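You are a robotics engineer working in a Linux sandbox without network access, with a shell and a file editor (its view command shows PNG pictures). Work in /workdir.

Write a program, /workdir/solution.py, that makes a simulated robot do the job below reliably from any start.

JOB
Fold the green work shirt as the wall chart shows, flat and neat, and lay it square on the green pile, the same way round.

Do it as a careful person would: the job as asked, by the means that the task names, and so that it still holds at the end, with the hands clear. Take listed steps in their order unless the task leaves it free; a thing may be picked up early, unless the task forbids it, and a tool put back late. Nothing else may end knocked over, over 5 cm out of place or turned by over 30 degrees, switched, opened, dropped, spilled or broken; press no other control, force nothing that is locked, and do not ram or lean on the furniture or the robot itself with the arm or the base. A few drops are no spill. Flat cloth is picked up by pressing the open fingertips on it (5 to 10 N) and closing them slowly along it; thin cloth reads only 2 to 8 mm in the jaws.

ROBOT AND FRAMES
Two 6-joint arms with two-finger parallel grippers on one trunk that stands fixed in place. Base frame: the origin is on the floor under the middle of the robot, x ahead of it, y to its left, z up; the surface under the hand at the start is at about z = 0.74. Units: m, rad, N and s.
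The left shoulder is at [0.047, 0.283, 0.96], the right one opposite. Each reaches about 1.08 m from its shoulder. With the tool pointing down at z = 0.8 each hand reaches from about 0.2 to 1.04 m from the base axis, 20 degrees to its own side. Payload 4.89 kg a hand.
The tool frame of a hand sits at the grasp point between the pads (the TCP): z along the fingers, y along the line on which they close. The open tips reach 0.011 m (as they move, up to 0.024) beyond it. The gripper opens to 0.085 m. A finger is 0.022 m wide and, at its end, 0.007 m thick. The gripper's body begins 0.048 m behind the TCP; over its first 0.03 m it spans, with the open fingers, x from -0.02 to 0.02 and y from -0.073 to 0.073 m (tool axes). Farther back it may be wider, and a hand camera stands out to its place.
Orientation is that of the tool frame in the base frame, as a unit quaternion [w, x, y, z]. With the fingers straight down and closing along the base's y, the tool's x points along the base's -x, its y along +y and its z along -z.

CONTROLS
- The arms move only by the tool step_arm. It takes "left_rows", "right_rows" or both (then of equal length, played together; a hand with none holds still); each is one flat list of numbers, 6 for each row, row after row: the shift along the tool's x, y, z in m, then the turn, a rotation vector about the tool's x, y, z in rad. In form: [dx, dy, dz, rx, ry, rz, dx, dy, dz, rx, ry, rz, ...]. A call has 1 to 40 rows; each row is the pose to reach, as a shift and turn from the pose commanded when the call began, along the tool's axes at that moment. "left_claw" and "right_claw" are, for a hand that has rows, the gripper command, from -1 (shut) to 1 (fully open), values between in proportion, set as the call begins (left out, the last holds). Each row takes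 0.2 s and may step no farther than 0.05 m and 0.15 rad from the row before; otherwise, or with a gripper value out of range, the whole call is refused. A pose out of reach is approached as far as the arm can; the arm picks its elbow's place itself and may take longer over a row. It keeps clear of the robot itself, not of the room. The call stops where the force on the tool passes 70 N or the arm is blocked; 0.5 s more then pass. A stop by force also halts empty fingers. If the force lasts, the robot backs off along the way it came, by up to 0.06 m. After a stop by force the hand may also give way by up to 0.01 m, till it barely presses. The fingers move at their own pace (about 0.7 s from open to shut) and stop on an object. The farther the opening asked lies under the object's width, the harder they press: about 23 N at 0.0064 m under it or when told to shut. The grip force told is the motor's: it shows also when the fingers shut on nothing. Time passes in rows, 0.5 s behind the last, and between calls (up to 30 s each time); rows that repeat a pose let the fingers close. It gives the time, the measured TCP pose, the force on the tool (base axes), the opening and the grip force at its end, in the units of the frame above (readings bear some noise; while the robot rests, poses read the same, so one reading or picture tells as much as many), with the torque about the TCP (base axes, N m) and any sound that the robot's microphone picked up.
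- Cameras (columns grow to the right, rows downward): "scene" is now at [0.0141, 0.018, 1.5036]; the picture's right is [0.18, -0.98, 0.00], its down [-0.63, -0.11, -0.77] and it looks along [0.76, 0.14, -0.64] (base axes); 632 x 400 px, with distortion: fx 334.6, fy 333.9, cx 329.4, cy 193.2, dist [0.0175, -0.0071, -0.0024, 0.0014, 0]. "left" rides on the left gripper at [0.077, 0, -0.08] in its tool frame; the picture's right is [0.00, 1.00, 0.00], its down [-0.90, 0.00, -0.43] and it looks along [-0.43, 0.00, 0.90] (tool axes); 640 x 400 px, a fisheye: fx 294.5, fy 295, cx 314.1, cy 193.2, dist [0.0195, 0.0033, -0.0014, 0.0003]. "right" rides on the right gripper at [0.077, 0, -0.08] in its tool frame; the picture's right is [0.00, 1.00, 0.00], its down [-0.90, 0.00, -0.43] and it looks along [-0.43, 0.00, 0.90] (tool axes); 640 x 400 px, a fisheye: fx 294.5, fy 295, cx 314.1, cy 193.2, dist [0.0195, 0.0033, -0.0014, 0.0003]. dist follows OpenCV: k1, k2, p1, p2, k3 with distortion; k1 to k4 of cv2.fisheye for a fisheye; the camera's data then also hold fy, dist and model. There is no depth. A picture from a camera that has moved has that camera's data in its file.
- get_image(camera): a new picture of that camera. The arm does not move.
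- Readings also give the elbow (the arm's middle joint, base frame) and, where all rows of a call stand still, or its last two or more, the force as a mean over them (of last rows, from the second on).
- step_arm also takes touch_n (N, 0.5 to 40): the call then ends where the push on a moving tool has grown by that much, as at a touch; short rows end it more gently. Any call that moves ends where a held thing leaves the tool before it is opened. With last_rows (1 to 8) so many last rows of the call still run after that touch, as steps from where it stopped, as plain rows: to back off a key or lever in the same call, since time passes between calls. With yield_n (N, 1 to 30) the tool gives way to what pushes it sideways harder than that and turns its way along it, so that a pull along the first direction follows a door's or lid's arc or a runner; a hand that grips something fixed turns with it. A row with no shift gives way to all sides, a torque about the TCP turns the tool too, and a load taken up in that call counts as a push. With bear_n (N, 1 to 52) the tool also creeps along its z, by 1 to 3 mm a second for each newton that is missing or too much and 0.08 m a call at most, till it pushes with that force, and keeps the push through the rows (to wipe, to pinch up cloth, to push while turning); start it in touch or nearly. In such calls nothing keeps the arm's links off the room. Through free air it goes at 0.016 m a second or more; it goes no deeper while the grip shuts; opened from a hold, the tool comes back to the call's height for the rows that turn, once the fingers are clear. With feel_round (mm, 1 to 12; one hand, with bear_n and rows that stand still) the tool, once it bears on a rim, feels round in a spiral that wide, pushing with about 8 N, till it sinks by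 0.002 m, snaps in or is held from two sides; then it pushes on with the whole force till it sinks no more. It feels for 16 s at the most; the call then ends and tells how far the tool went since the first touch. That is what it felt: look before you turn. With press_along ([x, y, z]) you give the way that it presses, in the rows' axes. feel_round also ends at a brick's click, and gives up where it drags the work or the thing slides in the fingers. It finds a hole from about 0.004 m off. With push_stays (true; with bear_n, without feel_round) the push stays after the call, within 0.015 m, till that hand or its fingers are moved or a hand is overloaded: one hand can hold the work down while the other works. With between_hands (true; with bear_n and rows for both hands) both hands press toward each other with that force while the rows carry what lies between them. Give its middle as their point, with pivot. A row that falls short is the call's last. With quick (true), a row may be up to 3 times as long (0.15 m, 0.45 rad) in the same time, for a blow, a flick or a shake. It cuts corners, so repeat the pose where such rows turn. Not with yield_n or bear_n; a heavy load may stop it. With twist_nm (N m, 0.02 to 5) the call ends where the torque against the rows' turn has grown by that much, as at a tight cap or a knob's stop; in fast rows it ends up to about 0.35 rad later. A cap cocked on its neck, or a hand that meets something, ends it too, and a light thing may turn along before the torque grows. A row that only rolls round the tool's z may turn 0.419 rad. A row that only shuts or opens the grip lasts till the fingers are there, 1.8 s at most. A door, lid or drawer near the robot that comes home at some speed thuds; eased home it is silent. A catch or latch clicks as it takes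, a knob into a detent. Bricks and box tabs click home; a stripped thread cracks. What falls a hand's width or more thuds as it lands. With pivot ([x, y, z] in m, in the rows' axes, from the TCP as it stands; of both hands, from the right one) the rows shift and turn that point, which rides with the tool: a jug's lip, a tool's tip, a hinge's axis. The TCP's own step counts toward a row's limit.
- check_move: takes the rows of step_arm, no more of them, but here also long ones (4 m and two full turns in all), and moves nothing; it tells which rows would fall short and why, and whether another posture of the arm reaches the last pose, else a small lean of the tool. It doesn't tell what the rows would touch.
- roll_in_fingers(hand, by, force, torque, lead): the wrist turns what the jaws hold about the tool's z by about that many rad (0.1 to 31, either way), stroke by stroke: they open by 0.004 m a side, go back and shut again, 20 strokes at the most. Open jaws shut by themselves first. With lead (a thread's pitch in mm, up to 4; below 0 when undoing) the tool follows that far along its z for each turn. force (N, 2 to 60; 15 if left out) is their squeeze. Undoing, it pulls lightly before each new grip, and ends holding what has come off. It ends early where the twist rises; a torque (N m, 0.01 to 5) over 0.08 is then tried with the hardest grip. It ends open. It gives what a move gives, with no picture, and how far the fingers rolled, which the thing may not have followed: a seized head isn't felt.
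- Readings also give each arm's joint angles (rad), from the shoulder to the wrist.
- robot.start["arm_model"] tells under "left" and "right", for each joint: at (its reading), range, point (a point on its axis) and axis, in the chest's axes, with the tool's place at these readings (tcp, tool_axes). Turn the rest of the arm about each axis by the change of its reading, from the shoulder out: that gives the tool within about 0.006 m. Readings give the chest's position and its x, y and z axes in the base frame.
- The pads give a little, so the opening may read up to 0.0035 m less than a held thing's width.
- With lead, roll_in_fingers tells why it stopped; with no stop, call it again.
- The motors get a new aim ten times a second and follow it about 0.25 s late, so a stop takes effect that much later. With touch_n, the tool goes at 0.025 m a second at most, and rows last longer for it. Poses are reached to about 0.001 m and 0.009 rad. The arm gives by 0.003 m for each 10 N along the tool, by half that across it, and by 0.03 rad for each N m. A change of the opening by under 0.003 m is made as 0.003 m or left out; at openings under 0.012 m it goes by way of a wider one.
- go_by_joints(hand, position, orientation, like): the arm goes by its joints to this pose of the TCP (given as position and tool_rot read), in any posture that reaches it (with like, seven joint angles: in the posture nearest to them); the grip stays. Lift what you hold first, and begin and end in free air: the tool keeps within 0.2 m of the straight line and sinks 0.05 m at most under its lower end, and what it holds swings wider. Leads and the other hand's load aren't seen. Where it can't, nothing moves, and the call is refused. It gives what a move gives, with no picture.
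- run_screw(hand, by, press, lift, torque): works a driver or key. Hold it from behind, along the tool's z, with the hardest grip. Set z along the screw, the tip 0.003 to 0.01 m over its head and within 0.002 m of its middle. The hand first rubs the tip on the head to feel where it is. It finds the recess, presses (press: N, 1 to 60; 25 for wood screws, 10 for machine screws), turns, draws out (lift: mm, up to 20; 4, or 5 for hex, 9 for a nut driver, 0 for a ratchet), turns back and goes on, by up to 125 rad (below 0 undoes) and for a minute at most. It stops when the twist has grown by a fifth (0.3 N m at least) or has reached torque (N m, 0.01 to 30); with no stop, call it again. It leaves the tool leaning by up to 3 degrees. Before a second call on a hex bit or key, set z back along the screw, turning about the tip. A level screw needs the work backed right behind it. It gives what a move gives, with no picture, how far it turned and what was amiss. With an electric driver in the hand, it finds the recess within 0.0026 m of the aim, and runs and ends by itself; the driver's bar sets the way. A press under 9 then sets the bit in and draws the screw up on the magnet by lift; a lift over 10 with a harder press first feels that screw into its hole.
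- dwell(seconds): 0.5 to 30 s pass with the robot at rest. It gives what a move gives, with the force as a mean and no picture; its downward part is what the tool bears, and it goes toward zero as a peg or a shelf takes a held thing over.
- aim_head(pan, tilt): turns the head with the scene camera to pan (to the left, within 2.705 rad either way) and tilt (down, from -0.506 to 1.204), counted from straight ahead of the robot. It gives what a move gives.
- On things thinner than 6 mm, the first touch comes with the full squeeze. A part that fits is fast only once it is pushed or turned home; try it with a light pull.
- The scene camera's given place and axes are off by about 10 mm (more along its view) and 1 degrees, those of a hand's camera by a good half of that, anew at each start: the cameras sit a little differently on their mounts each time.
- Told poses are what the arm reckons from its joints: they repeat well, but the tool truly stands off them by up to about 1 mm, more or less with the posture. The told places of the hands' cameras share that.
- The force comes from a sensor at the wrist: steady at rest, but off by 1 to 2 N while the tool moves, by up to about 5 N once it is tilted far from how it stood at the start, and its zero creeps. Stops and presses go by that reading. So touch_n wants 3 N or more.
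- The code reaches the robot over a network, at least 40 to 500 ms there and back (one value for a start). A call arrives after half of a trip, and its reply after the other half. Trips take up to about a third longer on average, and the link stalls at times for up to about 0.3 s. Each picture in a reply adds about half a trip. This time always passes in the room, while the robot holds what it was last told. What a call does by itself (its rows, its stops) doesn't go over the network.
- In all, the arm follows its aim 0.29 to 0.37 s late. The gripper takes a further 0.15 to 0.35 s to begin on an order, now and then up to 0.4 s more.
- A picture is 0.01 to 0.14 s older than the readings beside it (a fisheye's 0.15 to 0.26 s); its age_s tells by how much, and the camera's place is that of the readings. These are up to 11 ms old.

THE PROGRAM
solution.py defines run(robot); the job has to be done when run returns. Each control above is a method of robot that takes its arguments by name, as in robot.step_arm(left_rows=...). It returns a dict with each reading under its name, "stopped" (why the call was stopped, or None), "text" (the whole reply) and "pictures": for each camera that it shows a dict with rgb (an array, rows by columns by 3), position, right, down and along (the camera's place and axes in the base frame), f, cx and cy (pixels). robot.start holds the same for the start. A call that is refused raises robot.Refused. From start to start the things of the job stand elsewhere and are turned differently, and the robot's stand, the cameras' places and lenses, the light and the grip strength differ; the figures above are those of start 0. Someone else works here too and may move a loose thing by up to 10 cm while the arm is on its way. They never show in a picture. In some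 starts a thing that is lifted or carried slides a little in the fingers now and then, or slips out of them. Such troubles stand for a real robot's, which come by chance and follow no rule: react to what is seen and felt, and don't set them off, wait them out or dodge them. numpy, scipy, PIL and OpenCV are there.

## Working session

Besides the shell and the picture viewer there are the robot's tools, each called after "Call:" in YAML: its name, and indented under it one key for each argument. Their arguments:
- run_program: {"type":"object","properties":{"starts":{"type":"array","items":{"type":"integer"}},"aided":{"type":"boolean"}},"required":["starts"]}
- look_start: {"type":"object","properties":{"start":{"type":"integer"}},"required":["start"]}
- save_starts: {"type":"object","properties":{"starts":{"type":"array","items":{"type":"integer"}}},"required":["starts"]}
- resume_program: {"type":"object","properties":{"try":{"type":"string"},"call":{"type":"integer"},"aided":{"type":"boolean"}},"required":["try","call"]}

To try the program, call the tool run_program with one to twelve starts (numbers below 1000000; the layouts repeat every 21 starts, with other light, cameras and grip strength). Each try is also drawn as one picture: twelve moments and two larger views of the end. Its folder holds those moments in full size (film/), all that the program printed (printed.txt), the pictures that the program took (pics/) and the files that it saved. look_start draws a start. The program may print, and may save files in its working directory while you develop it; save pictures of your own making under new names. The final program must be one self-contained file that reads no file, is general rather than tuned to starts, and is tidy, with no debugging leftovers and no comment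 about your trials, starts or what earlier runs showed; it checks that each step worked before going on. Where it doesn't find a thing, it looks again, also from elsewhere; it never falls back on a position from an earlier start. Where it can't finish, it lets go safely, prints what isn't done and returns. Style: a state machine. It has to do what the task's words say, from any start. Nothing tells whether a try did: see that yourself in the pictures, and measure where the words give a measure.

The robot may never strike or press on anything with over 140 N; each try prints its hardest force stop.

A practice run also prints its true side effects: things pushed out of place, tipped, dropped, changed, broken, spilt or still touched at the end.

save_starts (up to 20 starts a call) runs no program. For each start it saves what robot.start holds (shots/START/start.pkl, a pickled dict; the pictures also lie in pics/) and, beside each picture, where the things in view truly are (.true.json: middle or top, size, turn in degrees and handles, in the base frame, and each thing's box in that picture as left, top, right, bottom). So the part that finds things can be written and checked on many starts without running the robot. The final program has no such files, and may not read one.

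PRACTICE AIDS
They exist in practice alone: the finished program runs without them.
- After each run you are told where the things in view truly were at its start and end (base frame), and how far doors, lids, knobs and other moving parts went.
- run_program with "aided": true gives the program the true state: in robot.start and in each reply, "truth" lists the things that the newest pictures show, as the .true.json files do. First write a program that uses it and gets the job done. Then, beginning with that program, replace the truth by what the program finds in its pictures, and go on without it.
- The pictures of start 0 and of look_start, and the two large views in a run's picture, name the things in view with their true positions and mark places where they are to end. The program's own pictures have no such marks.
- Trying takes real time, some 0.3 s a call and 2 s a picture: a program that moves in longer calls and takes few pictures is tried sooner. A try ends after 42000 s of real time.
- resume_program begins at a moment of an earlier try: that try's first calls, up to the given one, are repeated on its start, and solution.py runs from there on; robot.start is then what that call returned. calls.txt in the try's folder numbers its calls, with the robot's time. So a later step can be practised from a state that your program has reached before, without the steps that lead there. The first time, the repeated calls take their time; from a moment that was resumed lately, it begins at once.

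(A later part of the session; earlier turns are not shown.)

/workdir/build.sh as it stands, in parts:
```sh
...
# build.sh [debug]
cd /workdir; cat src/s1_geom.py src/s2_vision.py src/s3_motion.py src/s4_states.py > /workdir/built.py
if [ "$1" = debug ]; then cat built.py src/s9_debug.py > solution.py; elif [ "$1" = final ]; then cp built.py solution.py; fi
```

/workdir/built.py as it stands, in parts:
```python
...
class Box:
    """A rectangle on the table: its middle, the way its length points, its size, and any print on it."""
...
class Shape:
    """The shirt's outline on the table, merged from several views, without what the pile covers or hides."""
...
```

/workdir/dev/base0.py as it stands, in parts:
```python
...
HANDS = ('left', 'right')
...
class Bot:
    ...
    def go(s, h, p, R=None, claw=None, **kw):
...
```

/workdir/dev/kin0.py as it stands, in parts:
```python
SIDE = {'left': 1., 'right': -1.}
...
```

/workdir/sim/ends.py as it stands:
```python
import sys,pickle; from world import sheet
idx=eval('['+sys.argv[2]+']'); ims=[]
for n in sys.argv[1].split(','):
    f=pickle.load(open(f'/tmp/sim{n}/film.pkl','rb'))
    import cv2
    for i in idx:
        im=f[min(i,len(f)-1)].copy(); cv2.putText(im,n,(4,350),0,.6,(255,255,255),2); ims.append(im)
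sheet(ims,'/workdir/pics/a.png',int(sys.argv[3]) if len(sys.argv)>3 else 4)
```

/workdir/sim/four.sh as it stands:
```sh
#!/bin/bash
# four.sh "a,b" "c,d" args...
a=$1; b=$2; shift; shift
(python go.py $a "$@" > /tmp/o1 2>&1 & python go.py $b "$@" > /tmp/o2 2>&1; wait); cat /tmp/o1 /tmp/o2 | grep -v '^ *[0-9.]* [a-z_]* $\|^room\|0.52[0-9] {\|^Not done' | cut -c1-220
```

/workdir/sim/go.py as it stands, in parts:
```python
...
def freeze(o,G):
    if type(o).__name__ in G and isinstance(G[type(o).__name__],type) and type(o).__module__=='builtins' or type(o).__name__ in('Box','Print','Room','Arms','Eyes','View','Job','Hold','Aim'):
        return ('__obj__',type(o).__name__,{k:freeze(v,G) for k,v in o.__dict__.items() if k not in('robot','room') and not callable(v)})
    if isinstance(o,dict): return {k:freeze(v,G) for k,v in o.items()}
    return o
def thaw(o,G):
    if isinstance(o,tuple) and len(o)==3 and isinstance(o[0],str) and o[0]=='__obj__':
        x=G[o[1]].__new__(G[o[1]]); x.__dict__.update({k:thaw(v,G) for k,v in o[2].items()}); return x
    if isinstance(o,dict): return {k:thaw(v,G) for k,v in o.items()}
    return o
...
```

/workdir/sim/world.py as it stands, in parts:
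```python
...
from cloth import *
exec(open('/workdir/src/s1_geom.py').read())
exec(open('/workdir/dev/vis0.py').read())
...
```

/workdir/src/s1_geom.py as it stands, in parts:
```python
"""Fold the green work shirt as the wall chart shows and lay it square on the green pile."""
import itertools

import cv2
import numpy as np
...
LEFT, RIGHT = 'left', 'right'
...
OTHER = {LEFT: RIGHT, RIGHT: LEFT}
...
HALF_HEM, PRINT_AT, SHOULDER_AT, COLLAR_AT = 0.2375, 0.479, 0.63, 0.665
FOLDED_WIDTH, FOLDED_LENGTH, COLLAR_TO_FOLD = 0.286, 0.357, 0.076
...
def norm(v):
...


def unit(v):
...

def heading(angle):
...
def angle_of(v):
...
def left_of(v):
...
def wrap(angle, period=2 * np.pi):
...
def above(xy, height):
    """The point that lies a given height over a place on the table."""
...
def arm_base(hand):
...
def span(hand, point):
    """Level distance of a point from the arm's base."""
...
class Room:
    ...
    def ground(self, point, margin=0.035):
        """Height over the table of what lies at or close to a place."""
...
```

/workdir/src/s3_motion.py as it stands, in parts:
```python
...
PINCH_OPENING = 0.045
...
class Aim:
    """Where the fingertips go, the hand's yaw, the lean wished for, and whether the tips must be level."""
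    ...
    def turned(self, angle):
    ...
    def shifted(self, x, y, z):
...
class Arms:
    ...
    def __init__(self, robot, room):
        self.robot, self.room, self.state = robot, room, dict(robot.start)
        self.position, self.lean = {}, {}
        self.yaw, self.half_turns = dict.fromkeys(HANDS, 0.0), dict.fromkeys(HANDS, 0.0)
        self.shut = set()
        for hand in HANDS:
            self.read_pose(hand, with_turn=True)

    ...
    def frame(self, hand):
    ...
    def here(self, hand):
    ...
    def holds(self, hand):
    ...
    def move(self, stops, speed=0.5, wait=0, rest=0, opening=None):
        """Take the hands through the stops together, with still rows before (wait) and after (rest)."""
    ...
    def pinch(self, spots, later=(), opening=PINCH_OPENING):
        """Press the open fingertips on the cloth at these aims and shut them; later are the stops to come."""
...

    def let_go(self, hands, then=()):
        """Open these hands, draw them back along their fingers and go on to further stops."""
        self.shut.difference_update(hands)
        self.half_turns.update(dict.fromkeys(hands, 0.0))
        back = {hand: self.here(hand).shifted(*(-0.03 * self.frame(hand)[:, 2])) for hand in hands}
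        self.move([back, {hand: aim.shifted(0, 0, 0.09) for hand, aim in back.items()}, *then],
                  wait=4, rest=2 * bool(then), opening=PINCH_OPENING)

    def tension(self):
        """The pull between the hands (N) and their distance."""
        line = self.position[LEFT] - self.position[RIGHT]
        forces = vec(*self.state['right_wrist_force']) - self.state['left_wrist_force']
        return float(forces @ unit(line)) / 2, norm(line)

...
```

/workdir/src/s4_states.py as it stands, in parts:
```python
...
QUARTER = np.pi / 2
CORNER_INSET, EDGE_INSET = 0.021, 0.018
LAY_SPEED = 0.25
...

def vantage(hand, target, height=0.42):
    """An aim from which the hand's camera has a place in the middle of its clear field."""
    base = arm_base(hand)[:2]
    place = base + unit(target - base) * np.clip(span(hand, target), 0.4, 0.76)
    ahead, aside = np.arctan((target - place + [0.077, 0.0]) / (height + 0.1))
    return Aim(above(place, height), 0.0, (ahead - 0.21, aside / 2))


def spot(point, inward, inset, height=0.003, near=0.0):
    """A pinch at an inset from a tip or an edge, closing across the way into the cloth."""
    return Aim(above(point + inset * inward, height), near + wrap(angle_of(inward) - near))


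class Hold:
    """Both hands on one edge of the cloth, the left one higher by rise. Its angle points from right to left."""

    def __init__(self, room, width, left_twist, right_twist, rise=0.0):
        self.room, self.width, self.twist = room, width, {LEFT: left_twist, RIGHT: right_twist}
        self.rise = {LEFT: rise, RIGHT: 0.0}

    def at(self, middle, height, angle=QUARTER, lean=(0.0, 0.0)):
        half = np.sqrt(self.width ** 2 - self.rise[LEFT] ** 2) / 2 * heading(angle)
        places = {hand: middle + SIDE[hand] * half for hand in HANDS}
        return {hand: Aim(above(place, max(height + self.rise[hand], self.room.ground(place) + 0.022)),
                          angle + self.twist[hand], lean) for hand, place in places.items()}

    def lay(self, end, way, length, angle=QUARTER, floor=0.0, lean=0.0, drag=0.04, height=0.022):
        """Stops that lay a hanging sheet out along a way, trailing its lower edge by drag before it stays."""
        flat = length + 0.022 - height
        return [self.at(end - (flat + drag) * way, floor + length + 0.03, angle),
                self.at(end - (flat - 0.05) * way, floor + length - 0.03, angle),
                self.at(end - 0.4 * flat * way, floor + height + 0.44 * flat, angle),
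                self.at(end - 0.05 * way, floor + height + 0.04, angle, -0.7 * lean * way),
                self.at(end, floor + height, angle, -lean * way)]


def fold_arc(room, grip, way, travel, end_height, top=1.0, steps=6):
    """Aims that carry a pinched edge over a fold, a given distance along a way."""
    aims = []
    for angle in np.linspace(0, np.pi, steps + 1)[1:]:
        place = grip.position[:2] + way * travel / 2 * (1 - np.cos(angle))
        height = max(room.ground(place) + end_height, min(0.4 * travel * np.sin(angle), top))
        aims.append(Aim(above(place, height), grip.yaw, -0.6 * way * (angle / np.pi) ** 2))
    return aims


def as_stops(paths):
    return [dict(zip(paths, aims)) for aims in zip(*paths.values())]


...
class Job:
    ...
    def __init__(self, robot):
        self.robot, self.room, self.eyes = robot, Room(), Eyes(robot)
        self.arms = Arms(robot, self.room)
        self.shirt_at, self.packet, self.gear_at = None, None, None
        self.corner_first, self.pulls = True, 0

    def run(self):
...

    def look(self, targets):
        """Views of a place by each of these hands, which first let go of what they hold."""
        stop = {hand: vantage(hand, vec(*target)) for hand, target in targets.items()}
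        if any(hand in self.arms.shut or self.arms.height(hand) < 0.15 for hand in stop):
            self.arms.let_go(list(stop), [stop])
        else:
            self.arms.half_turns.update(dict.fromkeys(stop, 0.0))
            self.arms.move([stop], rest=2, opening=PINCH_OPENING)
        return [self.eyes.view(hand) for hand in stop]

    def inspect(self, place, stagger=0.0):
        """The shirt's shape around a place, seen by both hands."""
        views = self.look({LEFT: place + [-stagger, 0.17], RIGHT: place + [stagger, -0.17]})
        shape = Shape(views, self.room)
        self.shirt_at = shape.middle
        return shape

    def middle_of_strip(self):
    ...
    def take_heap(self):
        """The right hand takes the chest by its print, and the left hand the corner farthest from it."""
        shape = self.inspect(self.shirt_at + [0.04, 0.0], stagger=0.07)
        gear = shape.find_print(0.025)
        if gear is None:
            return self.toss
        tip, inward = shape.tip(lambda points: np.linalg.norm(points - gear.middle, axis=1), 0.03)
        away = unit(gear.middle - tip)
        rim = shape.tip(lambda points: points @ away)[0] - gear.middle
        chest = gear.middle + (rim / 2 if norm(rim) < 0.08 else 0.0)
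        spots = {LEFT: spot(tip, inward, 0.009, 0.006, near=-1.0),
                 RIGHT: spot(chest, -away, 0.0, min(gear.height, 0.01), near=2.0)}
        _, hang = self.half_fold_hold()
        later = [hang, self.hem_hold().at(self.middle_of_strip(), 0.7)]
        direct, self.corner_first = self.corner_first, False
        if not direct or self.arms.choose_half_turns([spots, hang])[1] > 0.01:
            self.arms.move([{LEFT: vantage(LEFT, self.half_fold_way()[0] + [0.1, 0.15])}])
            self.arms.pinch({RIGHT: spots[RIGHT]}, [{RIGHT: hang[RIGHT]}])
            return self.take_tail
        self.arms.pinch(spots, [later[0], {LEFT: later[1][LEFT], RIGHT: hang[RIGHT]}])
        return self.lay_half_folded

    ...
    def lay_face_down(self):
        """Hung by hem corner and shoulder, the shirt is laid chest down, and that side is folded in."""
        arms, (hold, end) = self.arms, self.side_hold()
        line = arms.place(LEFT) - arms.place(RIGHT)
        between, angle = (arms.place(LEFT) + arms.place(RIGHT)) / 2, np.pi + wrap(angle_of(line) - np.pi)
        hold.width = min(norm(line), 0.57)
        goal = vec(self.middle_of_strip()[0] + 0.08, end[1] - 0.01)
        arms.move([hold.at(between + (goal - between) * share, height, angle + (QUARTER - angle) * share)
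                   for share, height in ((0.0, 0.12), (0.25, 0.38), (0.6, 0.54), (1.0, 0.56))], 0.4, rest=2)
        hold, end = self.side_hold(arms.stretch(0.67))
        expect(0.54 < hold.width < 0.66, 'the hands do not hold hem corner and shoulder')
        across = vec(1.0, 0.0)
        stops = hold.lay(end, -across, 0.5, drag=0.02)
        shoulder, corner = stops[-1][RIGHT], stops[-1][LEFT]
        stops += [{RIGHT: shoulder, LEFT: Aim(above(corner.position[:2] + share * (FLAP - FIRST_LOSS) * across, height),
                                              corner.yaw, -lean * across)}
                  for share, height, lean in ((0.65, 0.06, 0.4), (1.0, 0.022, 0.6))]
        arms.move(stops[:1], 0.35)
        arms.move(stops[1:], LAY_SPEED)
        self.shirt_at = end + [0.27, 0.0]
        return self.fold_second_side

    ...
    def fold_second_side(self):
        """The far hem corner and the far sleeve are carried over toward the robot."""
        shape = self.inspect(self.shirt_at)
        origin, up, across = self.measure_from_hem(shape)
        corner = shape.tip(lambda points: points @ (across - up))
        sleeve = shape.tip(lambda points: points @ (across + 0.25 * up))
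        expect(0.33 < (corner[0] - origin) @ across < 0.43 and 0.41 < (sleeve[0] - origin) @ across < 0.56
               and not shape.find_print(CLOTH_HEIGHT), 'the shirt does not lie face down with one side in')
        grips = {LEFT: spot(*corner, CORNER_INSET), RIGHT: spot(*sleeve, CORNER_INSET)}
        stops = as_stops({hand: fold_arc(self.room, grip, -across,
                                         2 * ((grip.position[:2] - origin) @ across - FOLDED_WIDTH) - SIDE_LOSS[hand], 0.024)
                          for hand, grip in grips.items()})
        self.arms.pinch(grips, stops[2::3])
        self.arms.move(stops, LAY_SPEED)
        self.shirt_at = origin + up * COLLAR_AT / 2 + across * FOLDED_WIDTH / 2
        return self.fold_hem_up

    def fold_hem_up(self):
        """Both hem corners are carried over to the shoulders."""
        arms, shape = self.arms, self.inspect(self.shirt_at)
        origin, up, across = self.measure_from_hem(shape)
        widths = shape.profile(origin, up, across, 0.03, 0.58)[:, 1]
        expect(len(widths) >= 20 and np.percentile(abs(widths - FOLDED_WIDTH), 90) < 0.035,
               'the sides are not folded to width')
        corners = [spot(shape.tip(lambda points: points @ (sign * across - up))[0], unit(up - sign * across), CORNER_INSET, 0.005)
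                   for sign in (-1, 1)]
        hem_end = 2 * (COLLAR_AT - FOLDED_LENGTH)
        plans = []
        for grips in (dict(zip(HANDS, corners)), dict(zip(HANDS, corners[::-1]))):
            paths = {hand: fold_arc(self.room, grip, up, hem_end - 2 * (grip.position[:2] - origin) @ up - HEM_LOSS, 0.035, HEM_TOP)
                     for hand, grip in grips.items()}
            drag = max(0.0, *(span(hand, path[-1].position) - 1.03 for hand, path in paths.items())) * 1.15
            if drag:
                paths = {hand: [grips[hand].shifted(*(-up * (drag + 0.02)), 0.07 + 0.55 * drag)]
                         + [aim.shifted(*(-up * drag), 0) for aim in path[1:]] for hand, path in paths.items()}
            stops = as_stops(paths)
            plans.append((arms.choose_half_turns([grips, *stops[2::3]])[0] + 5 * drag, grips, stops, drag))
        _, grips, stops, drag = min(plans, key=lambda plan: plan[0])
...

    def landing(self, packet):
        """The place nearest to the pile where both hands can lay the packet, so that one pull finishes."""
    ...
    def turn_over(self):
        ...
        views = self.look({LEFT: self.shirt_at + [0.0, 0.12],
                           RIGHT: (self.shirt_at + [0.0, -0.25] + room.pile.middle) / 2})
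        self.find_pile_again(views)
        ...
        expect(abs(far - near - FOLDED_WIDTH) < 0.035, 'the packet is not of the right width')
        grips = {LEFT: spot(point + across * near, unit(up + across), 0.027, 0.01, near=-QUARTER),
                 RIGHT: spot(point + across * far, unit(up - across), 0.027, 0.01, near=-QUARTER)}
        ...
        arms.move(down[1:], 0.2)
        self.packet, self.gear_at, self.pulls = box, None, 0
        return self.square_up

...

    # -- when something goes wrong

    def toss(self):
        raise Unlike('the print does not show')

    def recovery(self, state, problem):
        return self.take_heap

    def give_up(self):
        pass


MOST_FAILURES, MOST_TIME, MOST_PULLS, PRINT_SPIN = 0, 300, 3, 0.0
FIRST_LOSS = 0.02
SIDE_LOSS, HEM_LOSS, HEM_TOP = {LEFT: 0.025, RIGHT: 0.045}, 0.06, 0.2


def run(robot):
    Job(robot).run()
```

View /workdir/pics/a.png

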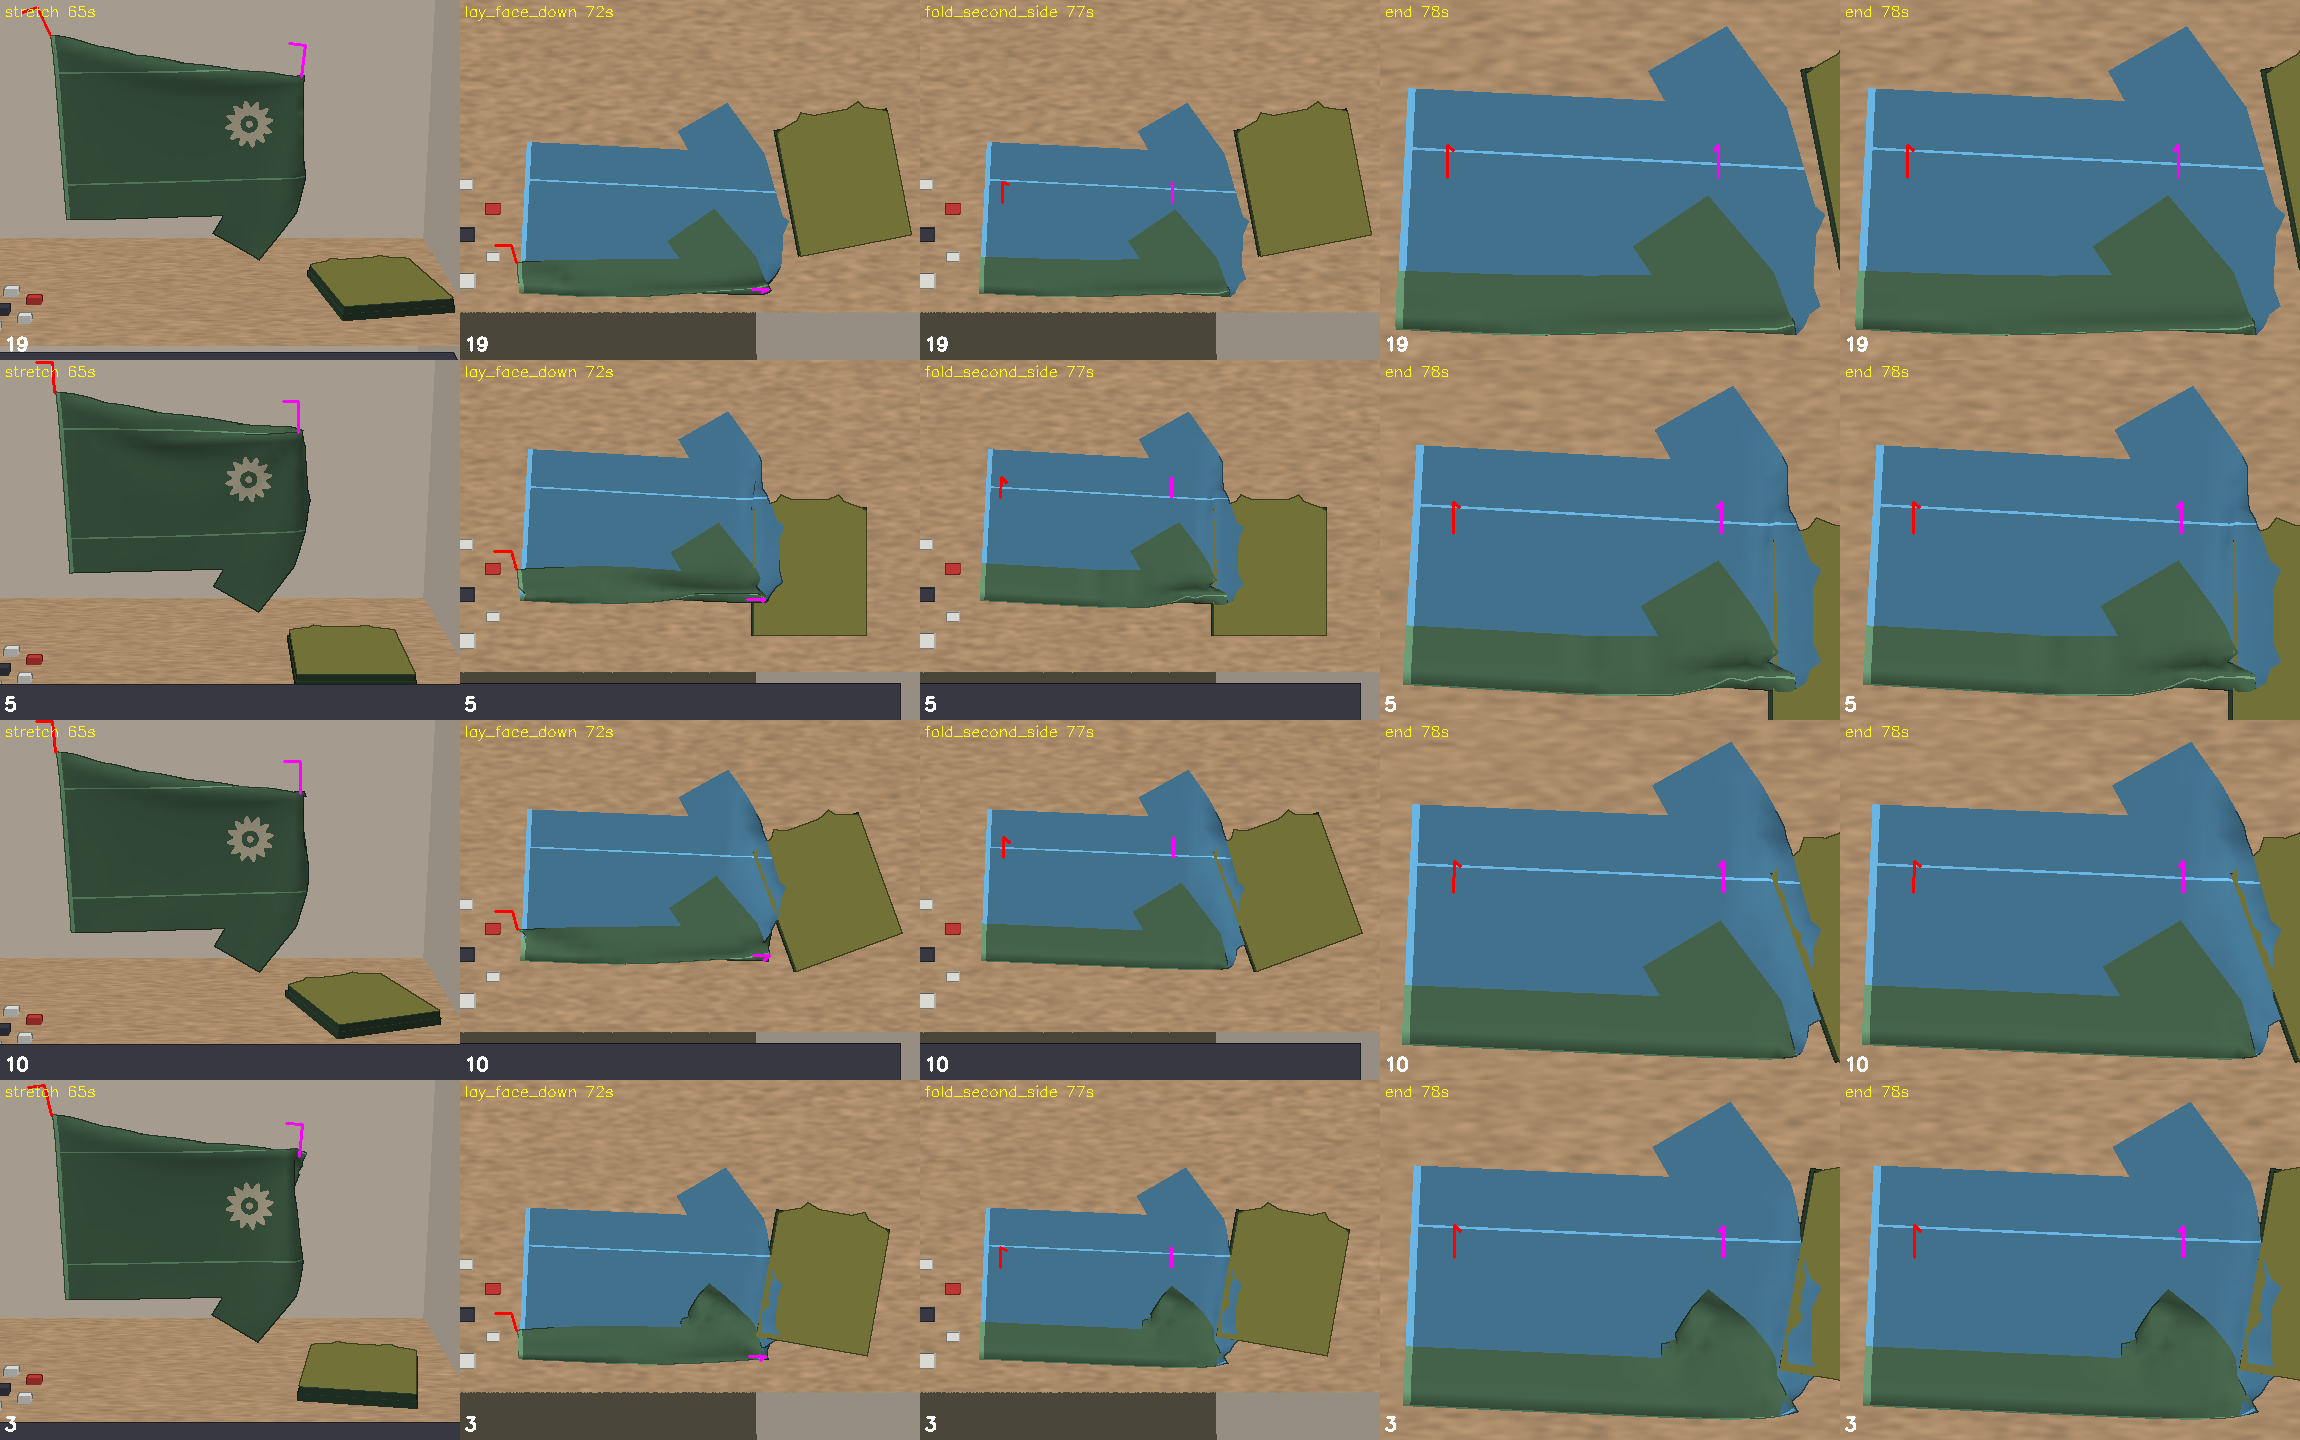

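```bash
cd /workdir && python - <<'E'
s=open('src/s4_states.py').read()
old=s[s.index("def vantage("):s.index("def spot(")]
new='''def vantage(hand, target, yaw=0.0, height=0.42):
    """An aim from which the hand's camera has a place in the middle of its clear field."""
    base, front = arm_base(hand)[:2], heading(yaw)
    place = base + unit(target - base) * np.clip(span(hand, target), 0.4, 0.76)
    ahead, aside = np.arctan(vec((target - place) @ front + 0.077, (target - place) @ left_of(front)) / (height + 0.1))
    return Aim(above(place, height), yaw, (ahead - 0.21) * front + aside / 2 * left_of(front))


'''
s=s.replace(old,new)
s=s.replace('''    def look(self, targets):
        """Views of a place by each of these hands, which first let go of what they hold."""
        stop = {hand: vantage(hand, vec(*target)) for hand, target in targets.items()}''','''    def look(self, targets, inward=0.0):
        """Views of a place by each of these hands, turned inward by an angle; they first let go of what they hold."""
        stop = {hand: vantage(hand, vec(*target), -SIDE[hand] * inward) for hand, target in targets.items()}''')
s=s.replace('''    def inspect(self, place, stagger=0.0):
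        """The shirt's shape around a place, seen by both hands."""
        views = self.look({LEFT: place + [-stagger, 0.17], RIGHT: place + [stagger, -0.17]})
        shape = Shape(views, self.room)''','''    def inspect(self):
        """The shirt's shape where it was last known to lie, seen by both hands."""
        shape = Shape(self.look({hand: self.shirt_at + [0.0, 0.17 * SIDE[hand]] for hand in HANDS}, QUARTER), self.room)''')
s=s.replace("self.inspect(self.shirt_at + [0.04, 0.0], stagger=0.07)","self.inspect()").replace("self.inspect(self.shirt_at)","self.inspect()")
s=s.replace("""RIGHT: (self.shirt_at + [0.0, -0.25] + room.pile.middle) / 2})""","""RIGHT: (self.shirt_at + [0.0, -0.25] + room.pile.middle) / 2}, QUARTER)""")
s=s.replace("self.shirt_at = end + [0.27, 0.0]","self.shirt_at = end + [0.22, -0.02]")
open('src/s4_states.py','w').write(s)
E
cd sim; ./four.sh 19,5 10,3 begin=lay_face_down;  python ends.py 19,5,10,3 2,3,4,-2,-1 5
```

```text
       stretch 0.615 {'left': array([-0.238,  0.   ]), 'right': array([-0.119,  0.618])}
  72.0 fold_second_side -142..238(379) -142..238(378) -142..238(365) -119..360(478) -119..238(349) len 670 top 44
  86.1 fold_hem_up -142..119(261) -142..119(260) -142..119(239) -119..119(226) -119..119(215) len 671 top 60
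       UNLIKE the sides are not folded to width
 100.5 turn_over -166..119(246) -142..119(236) -119..119(236) -119..119(237) -119..119(237) len 363 top 75
 119.6 square_up BAD up=1 size 294x294 fill 0.83 edges(n,f,r,l) [  78. -142.  -25.   53.] yaw 19.2 collar 93 bump 43 t=120 rub 0.0
       UNLIKE the chest does not lie flat on top
square_up: the chest does not lie flat on top
19 square_up BAD up=1 size 292x320 fill 0.81 edges(n,f,r,l) [ 108. -161.  -26.   54.] yaw 21.1 collar 96 bump 34 t=126 rub 0.0 wall 9 ['overstretch 2 @114.6', 'overstretch 3 @114.7']
       stretch 0.613 {'left': array([-0.238,  0.   ]), 'right': array([-0.135,  0.621])}
  72.0 fold_second_side -142..238(380) -142..238(377) -142..238(360) -119..360(476) -119..238(349) len 658 top 88
  86.5 fold_hem_up -142..119(261) -142..119(261) -142..143(258) -119..143(245) -119..143(224) len 650 top 65
 101.0 turn_over -142..119(237) -142..143(264) -142..143(279) -119..143(250) -119..143(227) len 339 top 108
 119.8 square_up BAD up=1 size 277x302 fill 0.81 edges(n,f,r,l) [  28. -111.   14.    2.] yaw -3.8 collar -28 bump 26 t=120 rub 0.0
square_up: the right hand is empty
5 square_up BAD up=1 size 283x294 fill 0.84 edges(n,f,r,l) [  56. -119.    6.   -0.] yaw -2.2 collar -31 bump 30 t=133 rub 0.0 wall 10 ['overstretch 2 @118.5']
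       stretch 0.616 {'left': array([-0.238,  0.   ]), 'right': array([-0.119,  0.618])}
  71.7 fold_second_side -142..238(380) -142..238(379) -142..238(369) -119..360(476) -119..238(343) len 659 top 61
  85.8 fold_hem_up -142..119(261) -142..119(261) -142..119(256) -142..95(237) -142..119(212) len 656 top 63
       UNLIKE the sides are not folded to width
 100.2 turn_over -142..214(262) -142..119(248) -142..119(258) -142..119(255) -142..71(212) len 349 top 69
 119.1 square_up BAD up=1 size 273x309 fill 0.85 edges(n,f,r,l) [ 45. -94.  -1. -12.] yaw -2.7 collar -41 bump 40 t=119 rub 0.0
 133.8 square_up BAD up=1 size 273x321 fill 0.84 edges(n,f,r,l) [ 42. -82.   1. -13.] yaw -5.1 collar -58 bump 30 t=134 rub 0.0
square_up: the right hand is empty
10 square_up BAD up=1 size 272x324 fill 0.83 edges(n,f,r,l) [ 42. -79.   1. -13.] yaw -4.7 collar -55 bump 32 t=147 rub 0.0 wall 12 []
       stretch 0.609 {'left': array([-0.238,  0.   ]), 'right': array([-0.146,  0.61 ])}
  71.7 fold_second_side -142..238(380) -142..238(380) -142..238(375) -142..360(485) -142..238(349) len 658 top 50
  86.2 fold_hem_up -142..119(261) -142..143(266) -142..143(283) -142..143(284) -142..143(264) len 652 top 69
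 100.6 turn_over -142..143(264) -142..143(281) -142..143(284) -142..143(284) -142..143(268) len 335 top 73
 120.5 square_up BAD up=1 size 286x303 fill 0.89 edges(n,f,r,l) [ 24. -79.  -3.   3.] yaw 1.1 collar -9 bump 45 t=120 rub 0.0
square_up: the right hand is empty
3 square_up BAD up=1 size 279x325 fill 0.87 edges(n,f,r,l) [ 41. -76.  -3.   1.] yaw 0.1 collar -10 bump 51 t=134 rub 0.0 wall 9 []
```

View /workdir/pics/a.png

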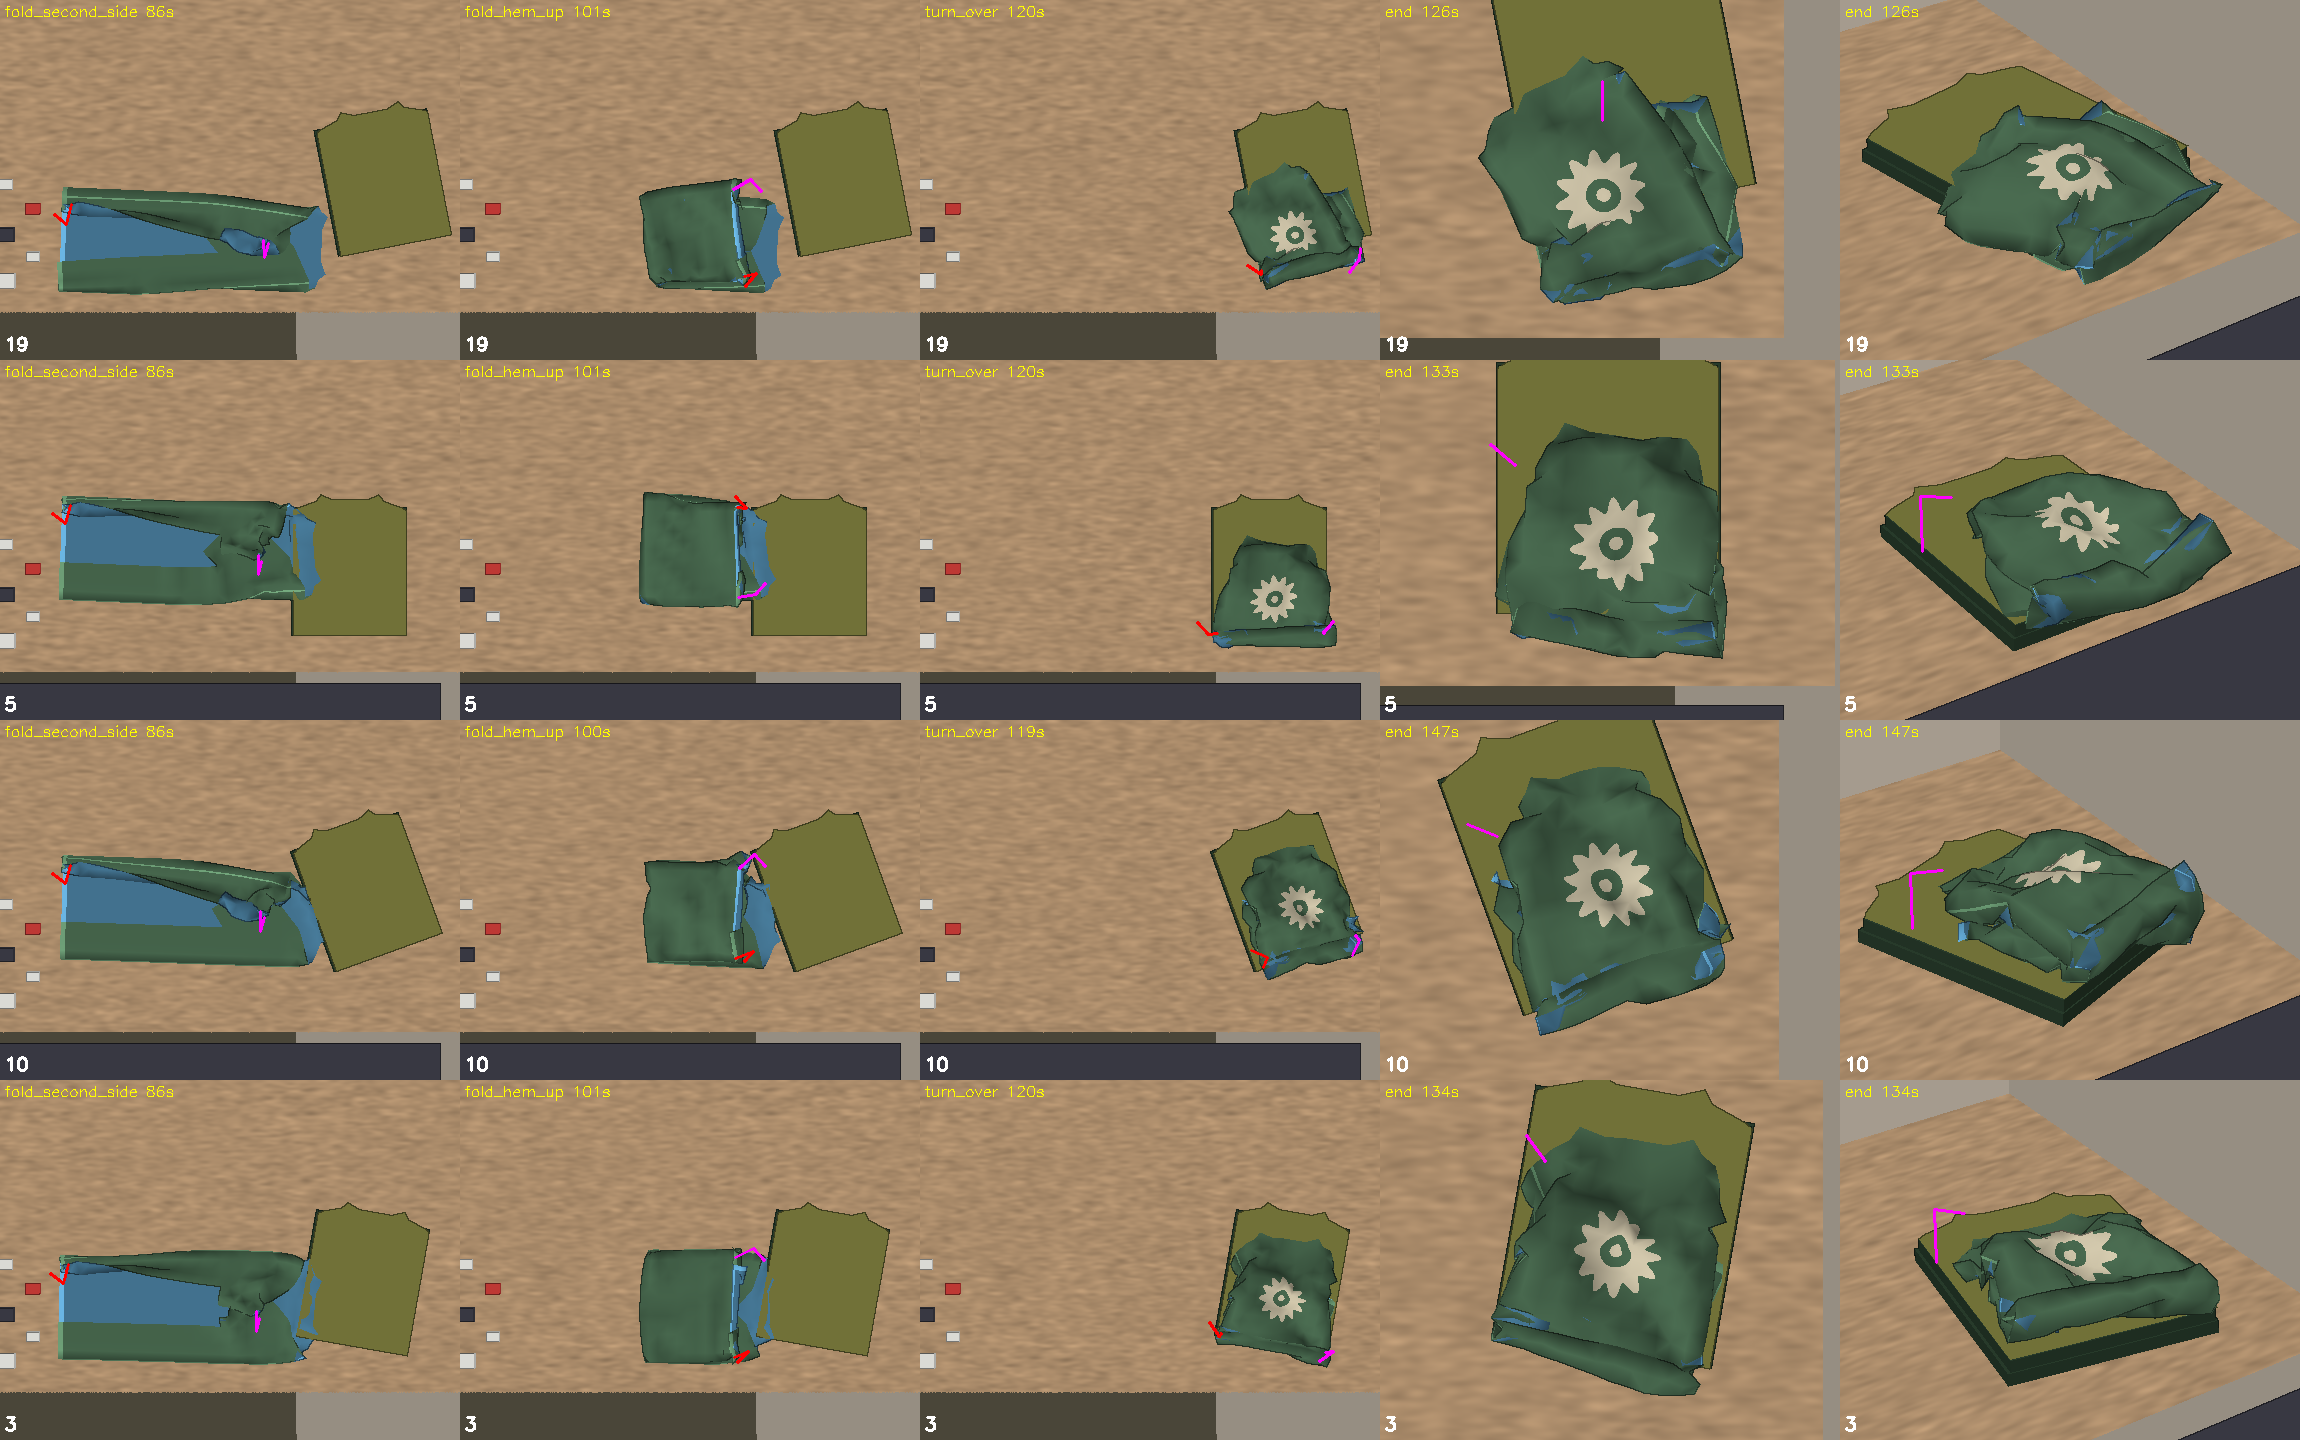

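```bash
cd /workdir && python - <<'E'
s=open('src/s3_motion.py').read()
old=s[s.index("    def let_go(self"):s.index("    def tension(self)")]
new='''    def let_go(self, hands, then=()):
        """Open these hands, make the stroke that smooths what they held, lift them and go on to further stops."""
        self.shut.difference_update(hands)
        self.half_turns.update(dict.fromkeys(hands, 0.0))
        strokes = {hand: self.strokes.pop(hand, -0.03 * self.frame(hand)[:, 2]) for hand in hands}
        down = {hand: self.here(hand).shifted(0, 0, min(stroke[2], 0)) for hand, stroke in strokes.items()}
        clear = {hand: self.here(hand).shifted(*stroke) for hand, stroke in strokes.items()}
        self.move([down, clear, {hand: aim.shifted(0, 0, 0.09) for hand, aim in clear.items()}, *then],
                  wait=3, rest=2 * bool(then), opening=PINCH_OPENING)

'''
s=s.replace(old,new).replace("        self.shut = set()\n","        self.shut, self.strokes = set(), {}\n")
open('src/s3_motion.py','w').write(s)

s=open('src/s4_states.py').read()
old=s[s.index("def spot("):s.index("class Hold")]
new='''def spot(point, inward, inset, height=0.003, near=0.0, lean=0.0):
    """A pinch at an inset from a tip or an edge, closing across the way into the cloth."""
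    return Aim(above(point + inset * inward, height), near + wrap(angle_of(inward) - near), lean * inward)


'''
s=s.replace(old,new)
old=s[s.index("def fold_arc("):s.index("def as_stops")]
new='''def fold_arc(room, grip, way, travel, end_height, lean, twist=0.0, steps=6):
    """Aims that carry a pinched edge over a fold, a given distance along a way."""
    aims = []
    for share in np.linspace(0, 1, steps + 1)[1:]:
        place = grip.position[:2] + way * travel / 2 * (1 - np.cos(np.pi * share))
        height = max(room.ground(place) + end_height, 0.38 * travel * np.sin(np.pi * share))
        aims.append(Aim(above(place, height), grip.yaw + twist * min(2 * share, 1),
                        grip.lean * (1 - share) - lean * way * share ** 1.5))
    return aims


'''
s=s.replace(old,new)
old=s[s.index("        grips = {LEFT: spot(*corner, CORNER_INSET), RIGHT"):s.index("        self.shirt_at = origin + up * COLLAR_AT / 2")]
new='''        twists, lean = {LEFT: 0.0, RIGHT: 0.0}, 0.6
        if SIDE_WAY == 'twist':
            grips = {LEFT: spot(*corner, CORNER_INSET, near=-2.3), RIGHT: spot(*sleeve, CORNER_INSET, near=np.pi)}
            twists = {LEFT: wrap(angle_of(up) - grips[LEFT].yaw), RIGHT: wrap(angle_of(-up) - grips[RIGHT].yaw)}
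        elif SIDE_WAY == 'lean':
            grips = {LEFT: spot(*corner, CORNER_INSET, near=-2.3, lean=0.4), RIGHT: spot(*sleeve, CORNER_INSET, near=np.pi, lean=0.5)}
            lean = 1.0
        else:
            grips = {LEFT: spot(corner[0] + 0.014 * up, -across, 0.02, near=-np.pi).turned(QUARTER),
                     RIGHT: spot(*sleeve, 0.024, near=np.pi).turned(-QUARTER)}
        stops = as_stops({hand: fold_arc(self.room, grip, -across,
                                         2 * ((grip.position[:2] - origin) @ across - FOLDED_WIDTH) - SIDE_LOSS[hand],
                                         0.024, lean, twists[hand]) for hand, grip in grips.items()})
        self.arms.pinch(grips, stops[2::3])
        self.arms.move(stops, LAY_SPEED)
        if SIDE_WAY != 'lean':
            self.arms.strokes = dict.fromkeys(HANDS, np.r_[-0.06 * across, -0.008])
'''
s=s.replace(old,new)
s=s.replace("@ up - HEM_LOSS, 0.035, HEM_TOP)","@ up - HEM_LOSS, 0.035, HEM_LEAN)")
old=s[s.index("        grips = {LEFT: spot(point + across * near"):s.index("        self.packet, self.gear_at, self.pulls = box, None, 0")]
new='''        ends = {LEFT: point + across * near, RIGHT: point + across * far}
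        twists, lean, opening, behind = {LEFT: -np.pi, RIGHT: 0.0}, 0.5, 0.055, 0.03
        if TURN_WAY == 'corner':
            grips = {hand: spot(ends[hand], unit(up + SIDE[hand] * across), 0.025, 0.01, near=-QUARTER) for hand in HANDS}
            twists[RIGHT] = -2 * np.pi
        elif TURN_WAY == 'lean':
            grips = {hand: spot(ends[hand] + SIDE[hand] * 0.026 * across, up, 0.016, 0.01, near=-QUARTER, lean=0.6) for hand in HANDS}
            twists, lean, opening = dict.fromkeys(HANDS, -1.5 * np.pi), 1.1, 0.045
        else:
            opening = 0.045
            grips = {hand: spot(ends[hand] + SIDE[hand] * 0.022 * across, up, TURN_INSET, 0.01, near=-QUARTER).turned(SIDE[hand] * QUARTER)
                     for hand in HANDS}
            twists[RIGHT] = -2 * np.pi
        line = grips[LEFT].position - grips[RIGHT].position
        between, angle = (grips[LEFT].position + grips[RIGHT].position)[:2] / 2, np.pi + wrap(angle_of(line) - np.pi)
        hold = Hold(room, norm(line) + TURN_SLACK, twists[LEFT], twists[RIGHT])
        box = self.landing(Box(point, 0.0, FOLDED_LENGTH, far - near))
        end, floor = box.at(behind - box.length / 2, 0.0), room.ground(box.middle, 0.1)
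        down = hold.lay(end, -box.along, box.length - 0.015, box.angle + QUARTER, floor, lean=lean, drag=0.02, height=0.026)
        over, start = between + up * 0.2, box.at(box.length / 2, 0.0)
        lift = [hold.at(between + up * 0.03, 0.12, angle), hold.at(over, 0.44, angle),
                hold.at((over + start) / 2, 0.45, (angle + box.angle + QUARTER) / 2), down[0]]
        arms.pinch(grips, [lift[1], down[0], down[-1]], opening=opening)
        arms.move(lift, 0.3, rest=2)
        arms.move(down[1:], 0.2)
        if TURN_WAY != 'lean':
            arms.strokes = dict.fromkeys(HANDS, np.r_[-0.065 * box.along, -0.003])
'''
s=s.replace(old,new)
old=s[s.index("    # -- when something goes wrong"):s.index("def run(robot):")]
new='''    # -- when something goes wrong

    def recovery(self, state, problem):
        """The state to go on with after a problem: the same one again if the shirt still lies as it did."""
        arms = self.arms
        arms.strokes.clear()
        self.tries[state.__name__] += 1
        lifted = any(arms.holds(hand) and arms.height(hand) > 0.2 for hand in HANDS)
        if isinstance(problem, Trouble) and not lifted and self.tries[state.__name__] % 4:
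            if state in (self.fold_second_side, self.fold_hem_up, self.turn_over, self.square_up):
                return state
            if state in (self.take_second_corner, self.take_shoulder) and arms.holds(LEFT):
                return state
        if state == self.take_heap and not lifted or not any(arms.holds(hand) for hand in HANDS):
            return self.take_heap
        return self.put_down

    def toss(self):
        """The print does not show: take the shirt up by a tip, to lay it down another way."""
        shape = self.shape
        hand = LEFT if shape.middle[1] > -0.1 else RIGHT
        tip, inward = shape.tip(lambda points: np.linalg.norm(points - shape.middle, axis=1)
                                - 3 * np.maximum(np.linalg.norm(points - arm_base(hand)[:2], axis=1) - 0.92, 0)
                                - (points[:, 0] < self.room.front + 0.02), 0.03)
        self.arms.move([{OTHER[hand]: self.out_of_the_way(OTHER[hand])}])
        self.arms.pinch({hand: spot(tip, inward, 0.016, 0.005)})
        return self.put_down

    def out_of_the_way(self, hand):
        return Aim(above((0.5, self.middle_of_strip()[1] + 0.42 * SIDE[hand]), 0.42), -SIDE[hand] * QUARTER)

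    def put_down(self):
        """Hung from one hand the shirt falls out of its folds; it is laid out again in the free strip."""
        arms, middle = self.arms, self.middle_of_strip()
        hand = LEFT if arms.holds(LEFT) else RIGHT
        arms.let_go([OTHER[hand]], [{OTHER[hand]: self.out_of_the_way(OTHER[hand])}])
        yaw = arms.here(hand).yaw
        start, end = middle + [0.14, 0.0], middle - [0.14, 0.0]
        arms.move([{hand: arms.here(hand).shifted(0, 0, max(0.3 - arms.height(hand), 0))},
                   {hand: Aim(above(start, 0.8), yaw)}], 0.4, rest=2)
        arms.move([{hand: Aim(above(end, 0.12), yaw)}], LAY_SPEED)
        self.shirt_at = middle
        return self.take_heap

    def give_up(self):
        """Set down what is held and take the hands away."""
        try:
            if any(self.arms.holds(hand) and self.arms.height(hand) > 0.1 for hand in HANDS):
                self.put_down()
            self.arms.let_go(HANDS)
        except (Trouble, Unlike, self.robot.Refused) as problem:
            print(f'letting go: {problem}')


MOST_FAILURES, MOST_TIME, MOST_PULLS, PRINT_SPIN = 0, 300, 3, 0.0
FIRST_LOSS, SIDE_LOSS, HEM_LOSS, HEM_LEAN = 0.02, {LEFT: 0.03, RIGHT: 0.05}, 0.06, 0.9
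SIDE_WAY, TURN_WAY, TURN_INSET, TURN_SLACK = 'twist', 'edge', 0.012, 0.0


'''
s=s.replace(old,new)
s=s.replace("self.corner_first, self.pulls = True, 0","self.shape, self.corner_first, self.pulls, self.tries = None, True, 0, Counter()")
s=s.replace("""        self.shirt_at = shape.middle
        return shape""","""        self.shape, self.shirt_at = shape, shape.middle
        return shape""")
open('src/s4_states.py','w').write(s)
s=open('src/s1_geom.py').read()
s=s.replace("import itertools\n","import itertools\nfrom collections import Counter\n")
open('src/s1_geom.py','w').write(s)
g=open('sim/go.py').read()
g=g.replace("k not in('robot','room')","k not in('robot','room','shape')").replace("if isinstance(o,dict): return {k:freeze","if type(o) is dict: return {k:freeze").replace("if isinstance(o,dict): return {k:thaw","if type(o) is dict: return {k:thaw")
open('sim/go.py','w').write(g)
E
cd sim; ./four.sh 19,5 10,3 until=square_up | grep -v stretch;  python ends.py 19,5,10,3 7,8,9,-2,-1 5
```

```text
  70.7 fold_second_side -142..238(380) -142..238(380) -142..238(377) -142..360(485) -142..238(344) len 597 top 51
  85.2 fold_hem_up -142..143(270) -142..143(284) -142..143(264) -142..119(259) -142..119(237) len 596 top 62
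  99.2 turn_over -142..143(263) -142..143(271) -142..143(270) -142..119(262) -142..119(255) len 289 top 70
 117.9 square_up BAD up=1 size 302x307 fill 0.90 edges(n,f,r,l) [  46. -104.  -22.   43.] yaw 0.6 collar 17 bump 32 t=118 rub 0.0
19 turn_over 143..-142(229) 166..-166(259) 143..-142(264) 119..-166(255) 166..-166(288) len 305 top 116 wall 14 []
  71.3 fold_second_side -142..238(380) -142..238(377) -142..238(367) -142..360(474) -119..238(347) len 655 top 91
  85.7 fold_hem_up -142..143(271) -142..166(288) -142..143(271) -142..119(261) -142..119(258) len 645 top 59
  99.8 turn_over -142..238(256) -142..143(252) -142..143(277) -142..119(262) -142..119(260) len 319 top 74
 117.9 square_up BAD up=1 size 300x331 fill 0.88 edges(n,f,r,l) [ 11. -69.  26.  19.] yaw -0.8 collar -24 bump 37 t=118 rub 0.0
5 turn_over 143..-119(244) 190..-166(270) 143..-142(278) 143..-166(253) 143..-166(284) len 302 top 121 wall 14 []
  71.4 fold_second_side -142..238(379) -142..238(379) -142..238(371) -142..360(478) -119..238(346) len 659 top 62
  85.4 fold_hem_up -142..143(277) -142..166(277) -142..143(264) -142..119(254) -142..143(221) len 654 top 58
       UNLIKE the sides are not folded to width
 100.1 turn_over -142..166(275) -142..190(295) -142..119(260) -142..119(257) -142..95(213) len 349 top 76
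 119.5 square_up BAD up=1 size 332x359 fill 0.78 edges(n,f,r,l) [  5. -32.  21.  54.] yaw 2.6 collar 17 bump 27 t=120 rub 0.0
10 turn_over 166..-142(261) 214..-142(297) 190..-142(248) 119..-190(267) 216..-166(231) len 338 top 115 wall 14 []
  71.4 fold_second_side -142..238(380) -142..238(376) -119..238(355) -119..360(469) -119..238(330) len 620 top 68
  85.4 fold_hem_up -142..119(261) -142..143(264) -119..143(261) -119..143(258) -119..143(245) len 621 top 50
  99.5 turn_over -142..143(265) -142..143(271) -119..143(259) -119..143(261) -119..143(249) len 307 top 72
 119.1 square_up BAD up=1 size 288x340 fill 0.90 edges(n,f,r,l) [  7. -33.  19.  11.] yaw 0.4 collar 12 bump 37 t=119 rub 0.0
3 turn_over 119..-142(234) 143..-142(260) 143..-142(263) 190..-142(275) 194..-119(277) len 335 top 110 wall 14 []
```

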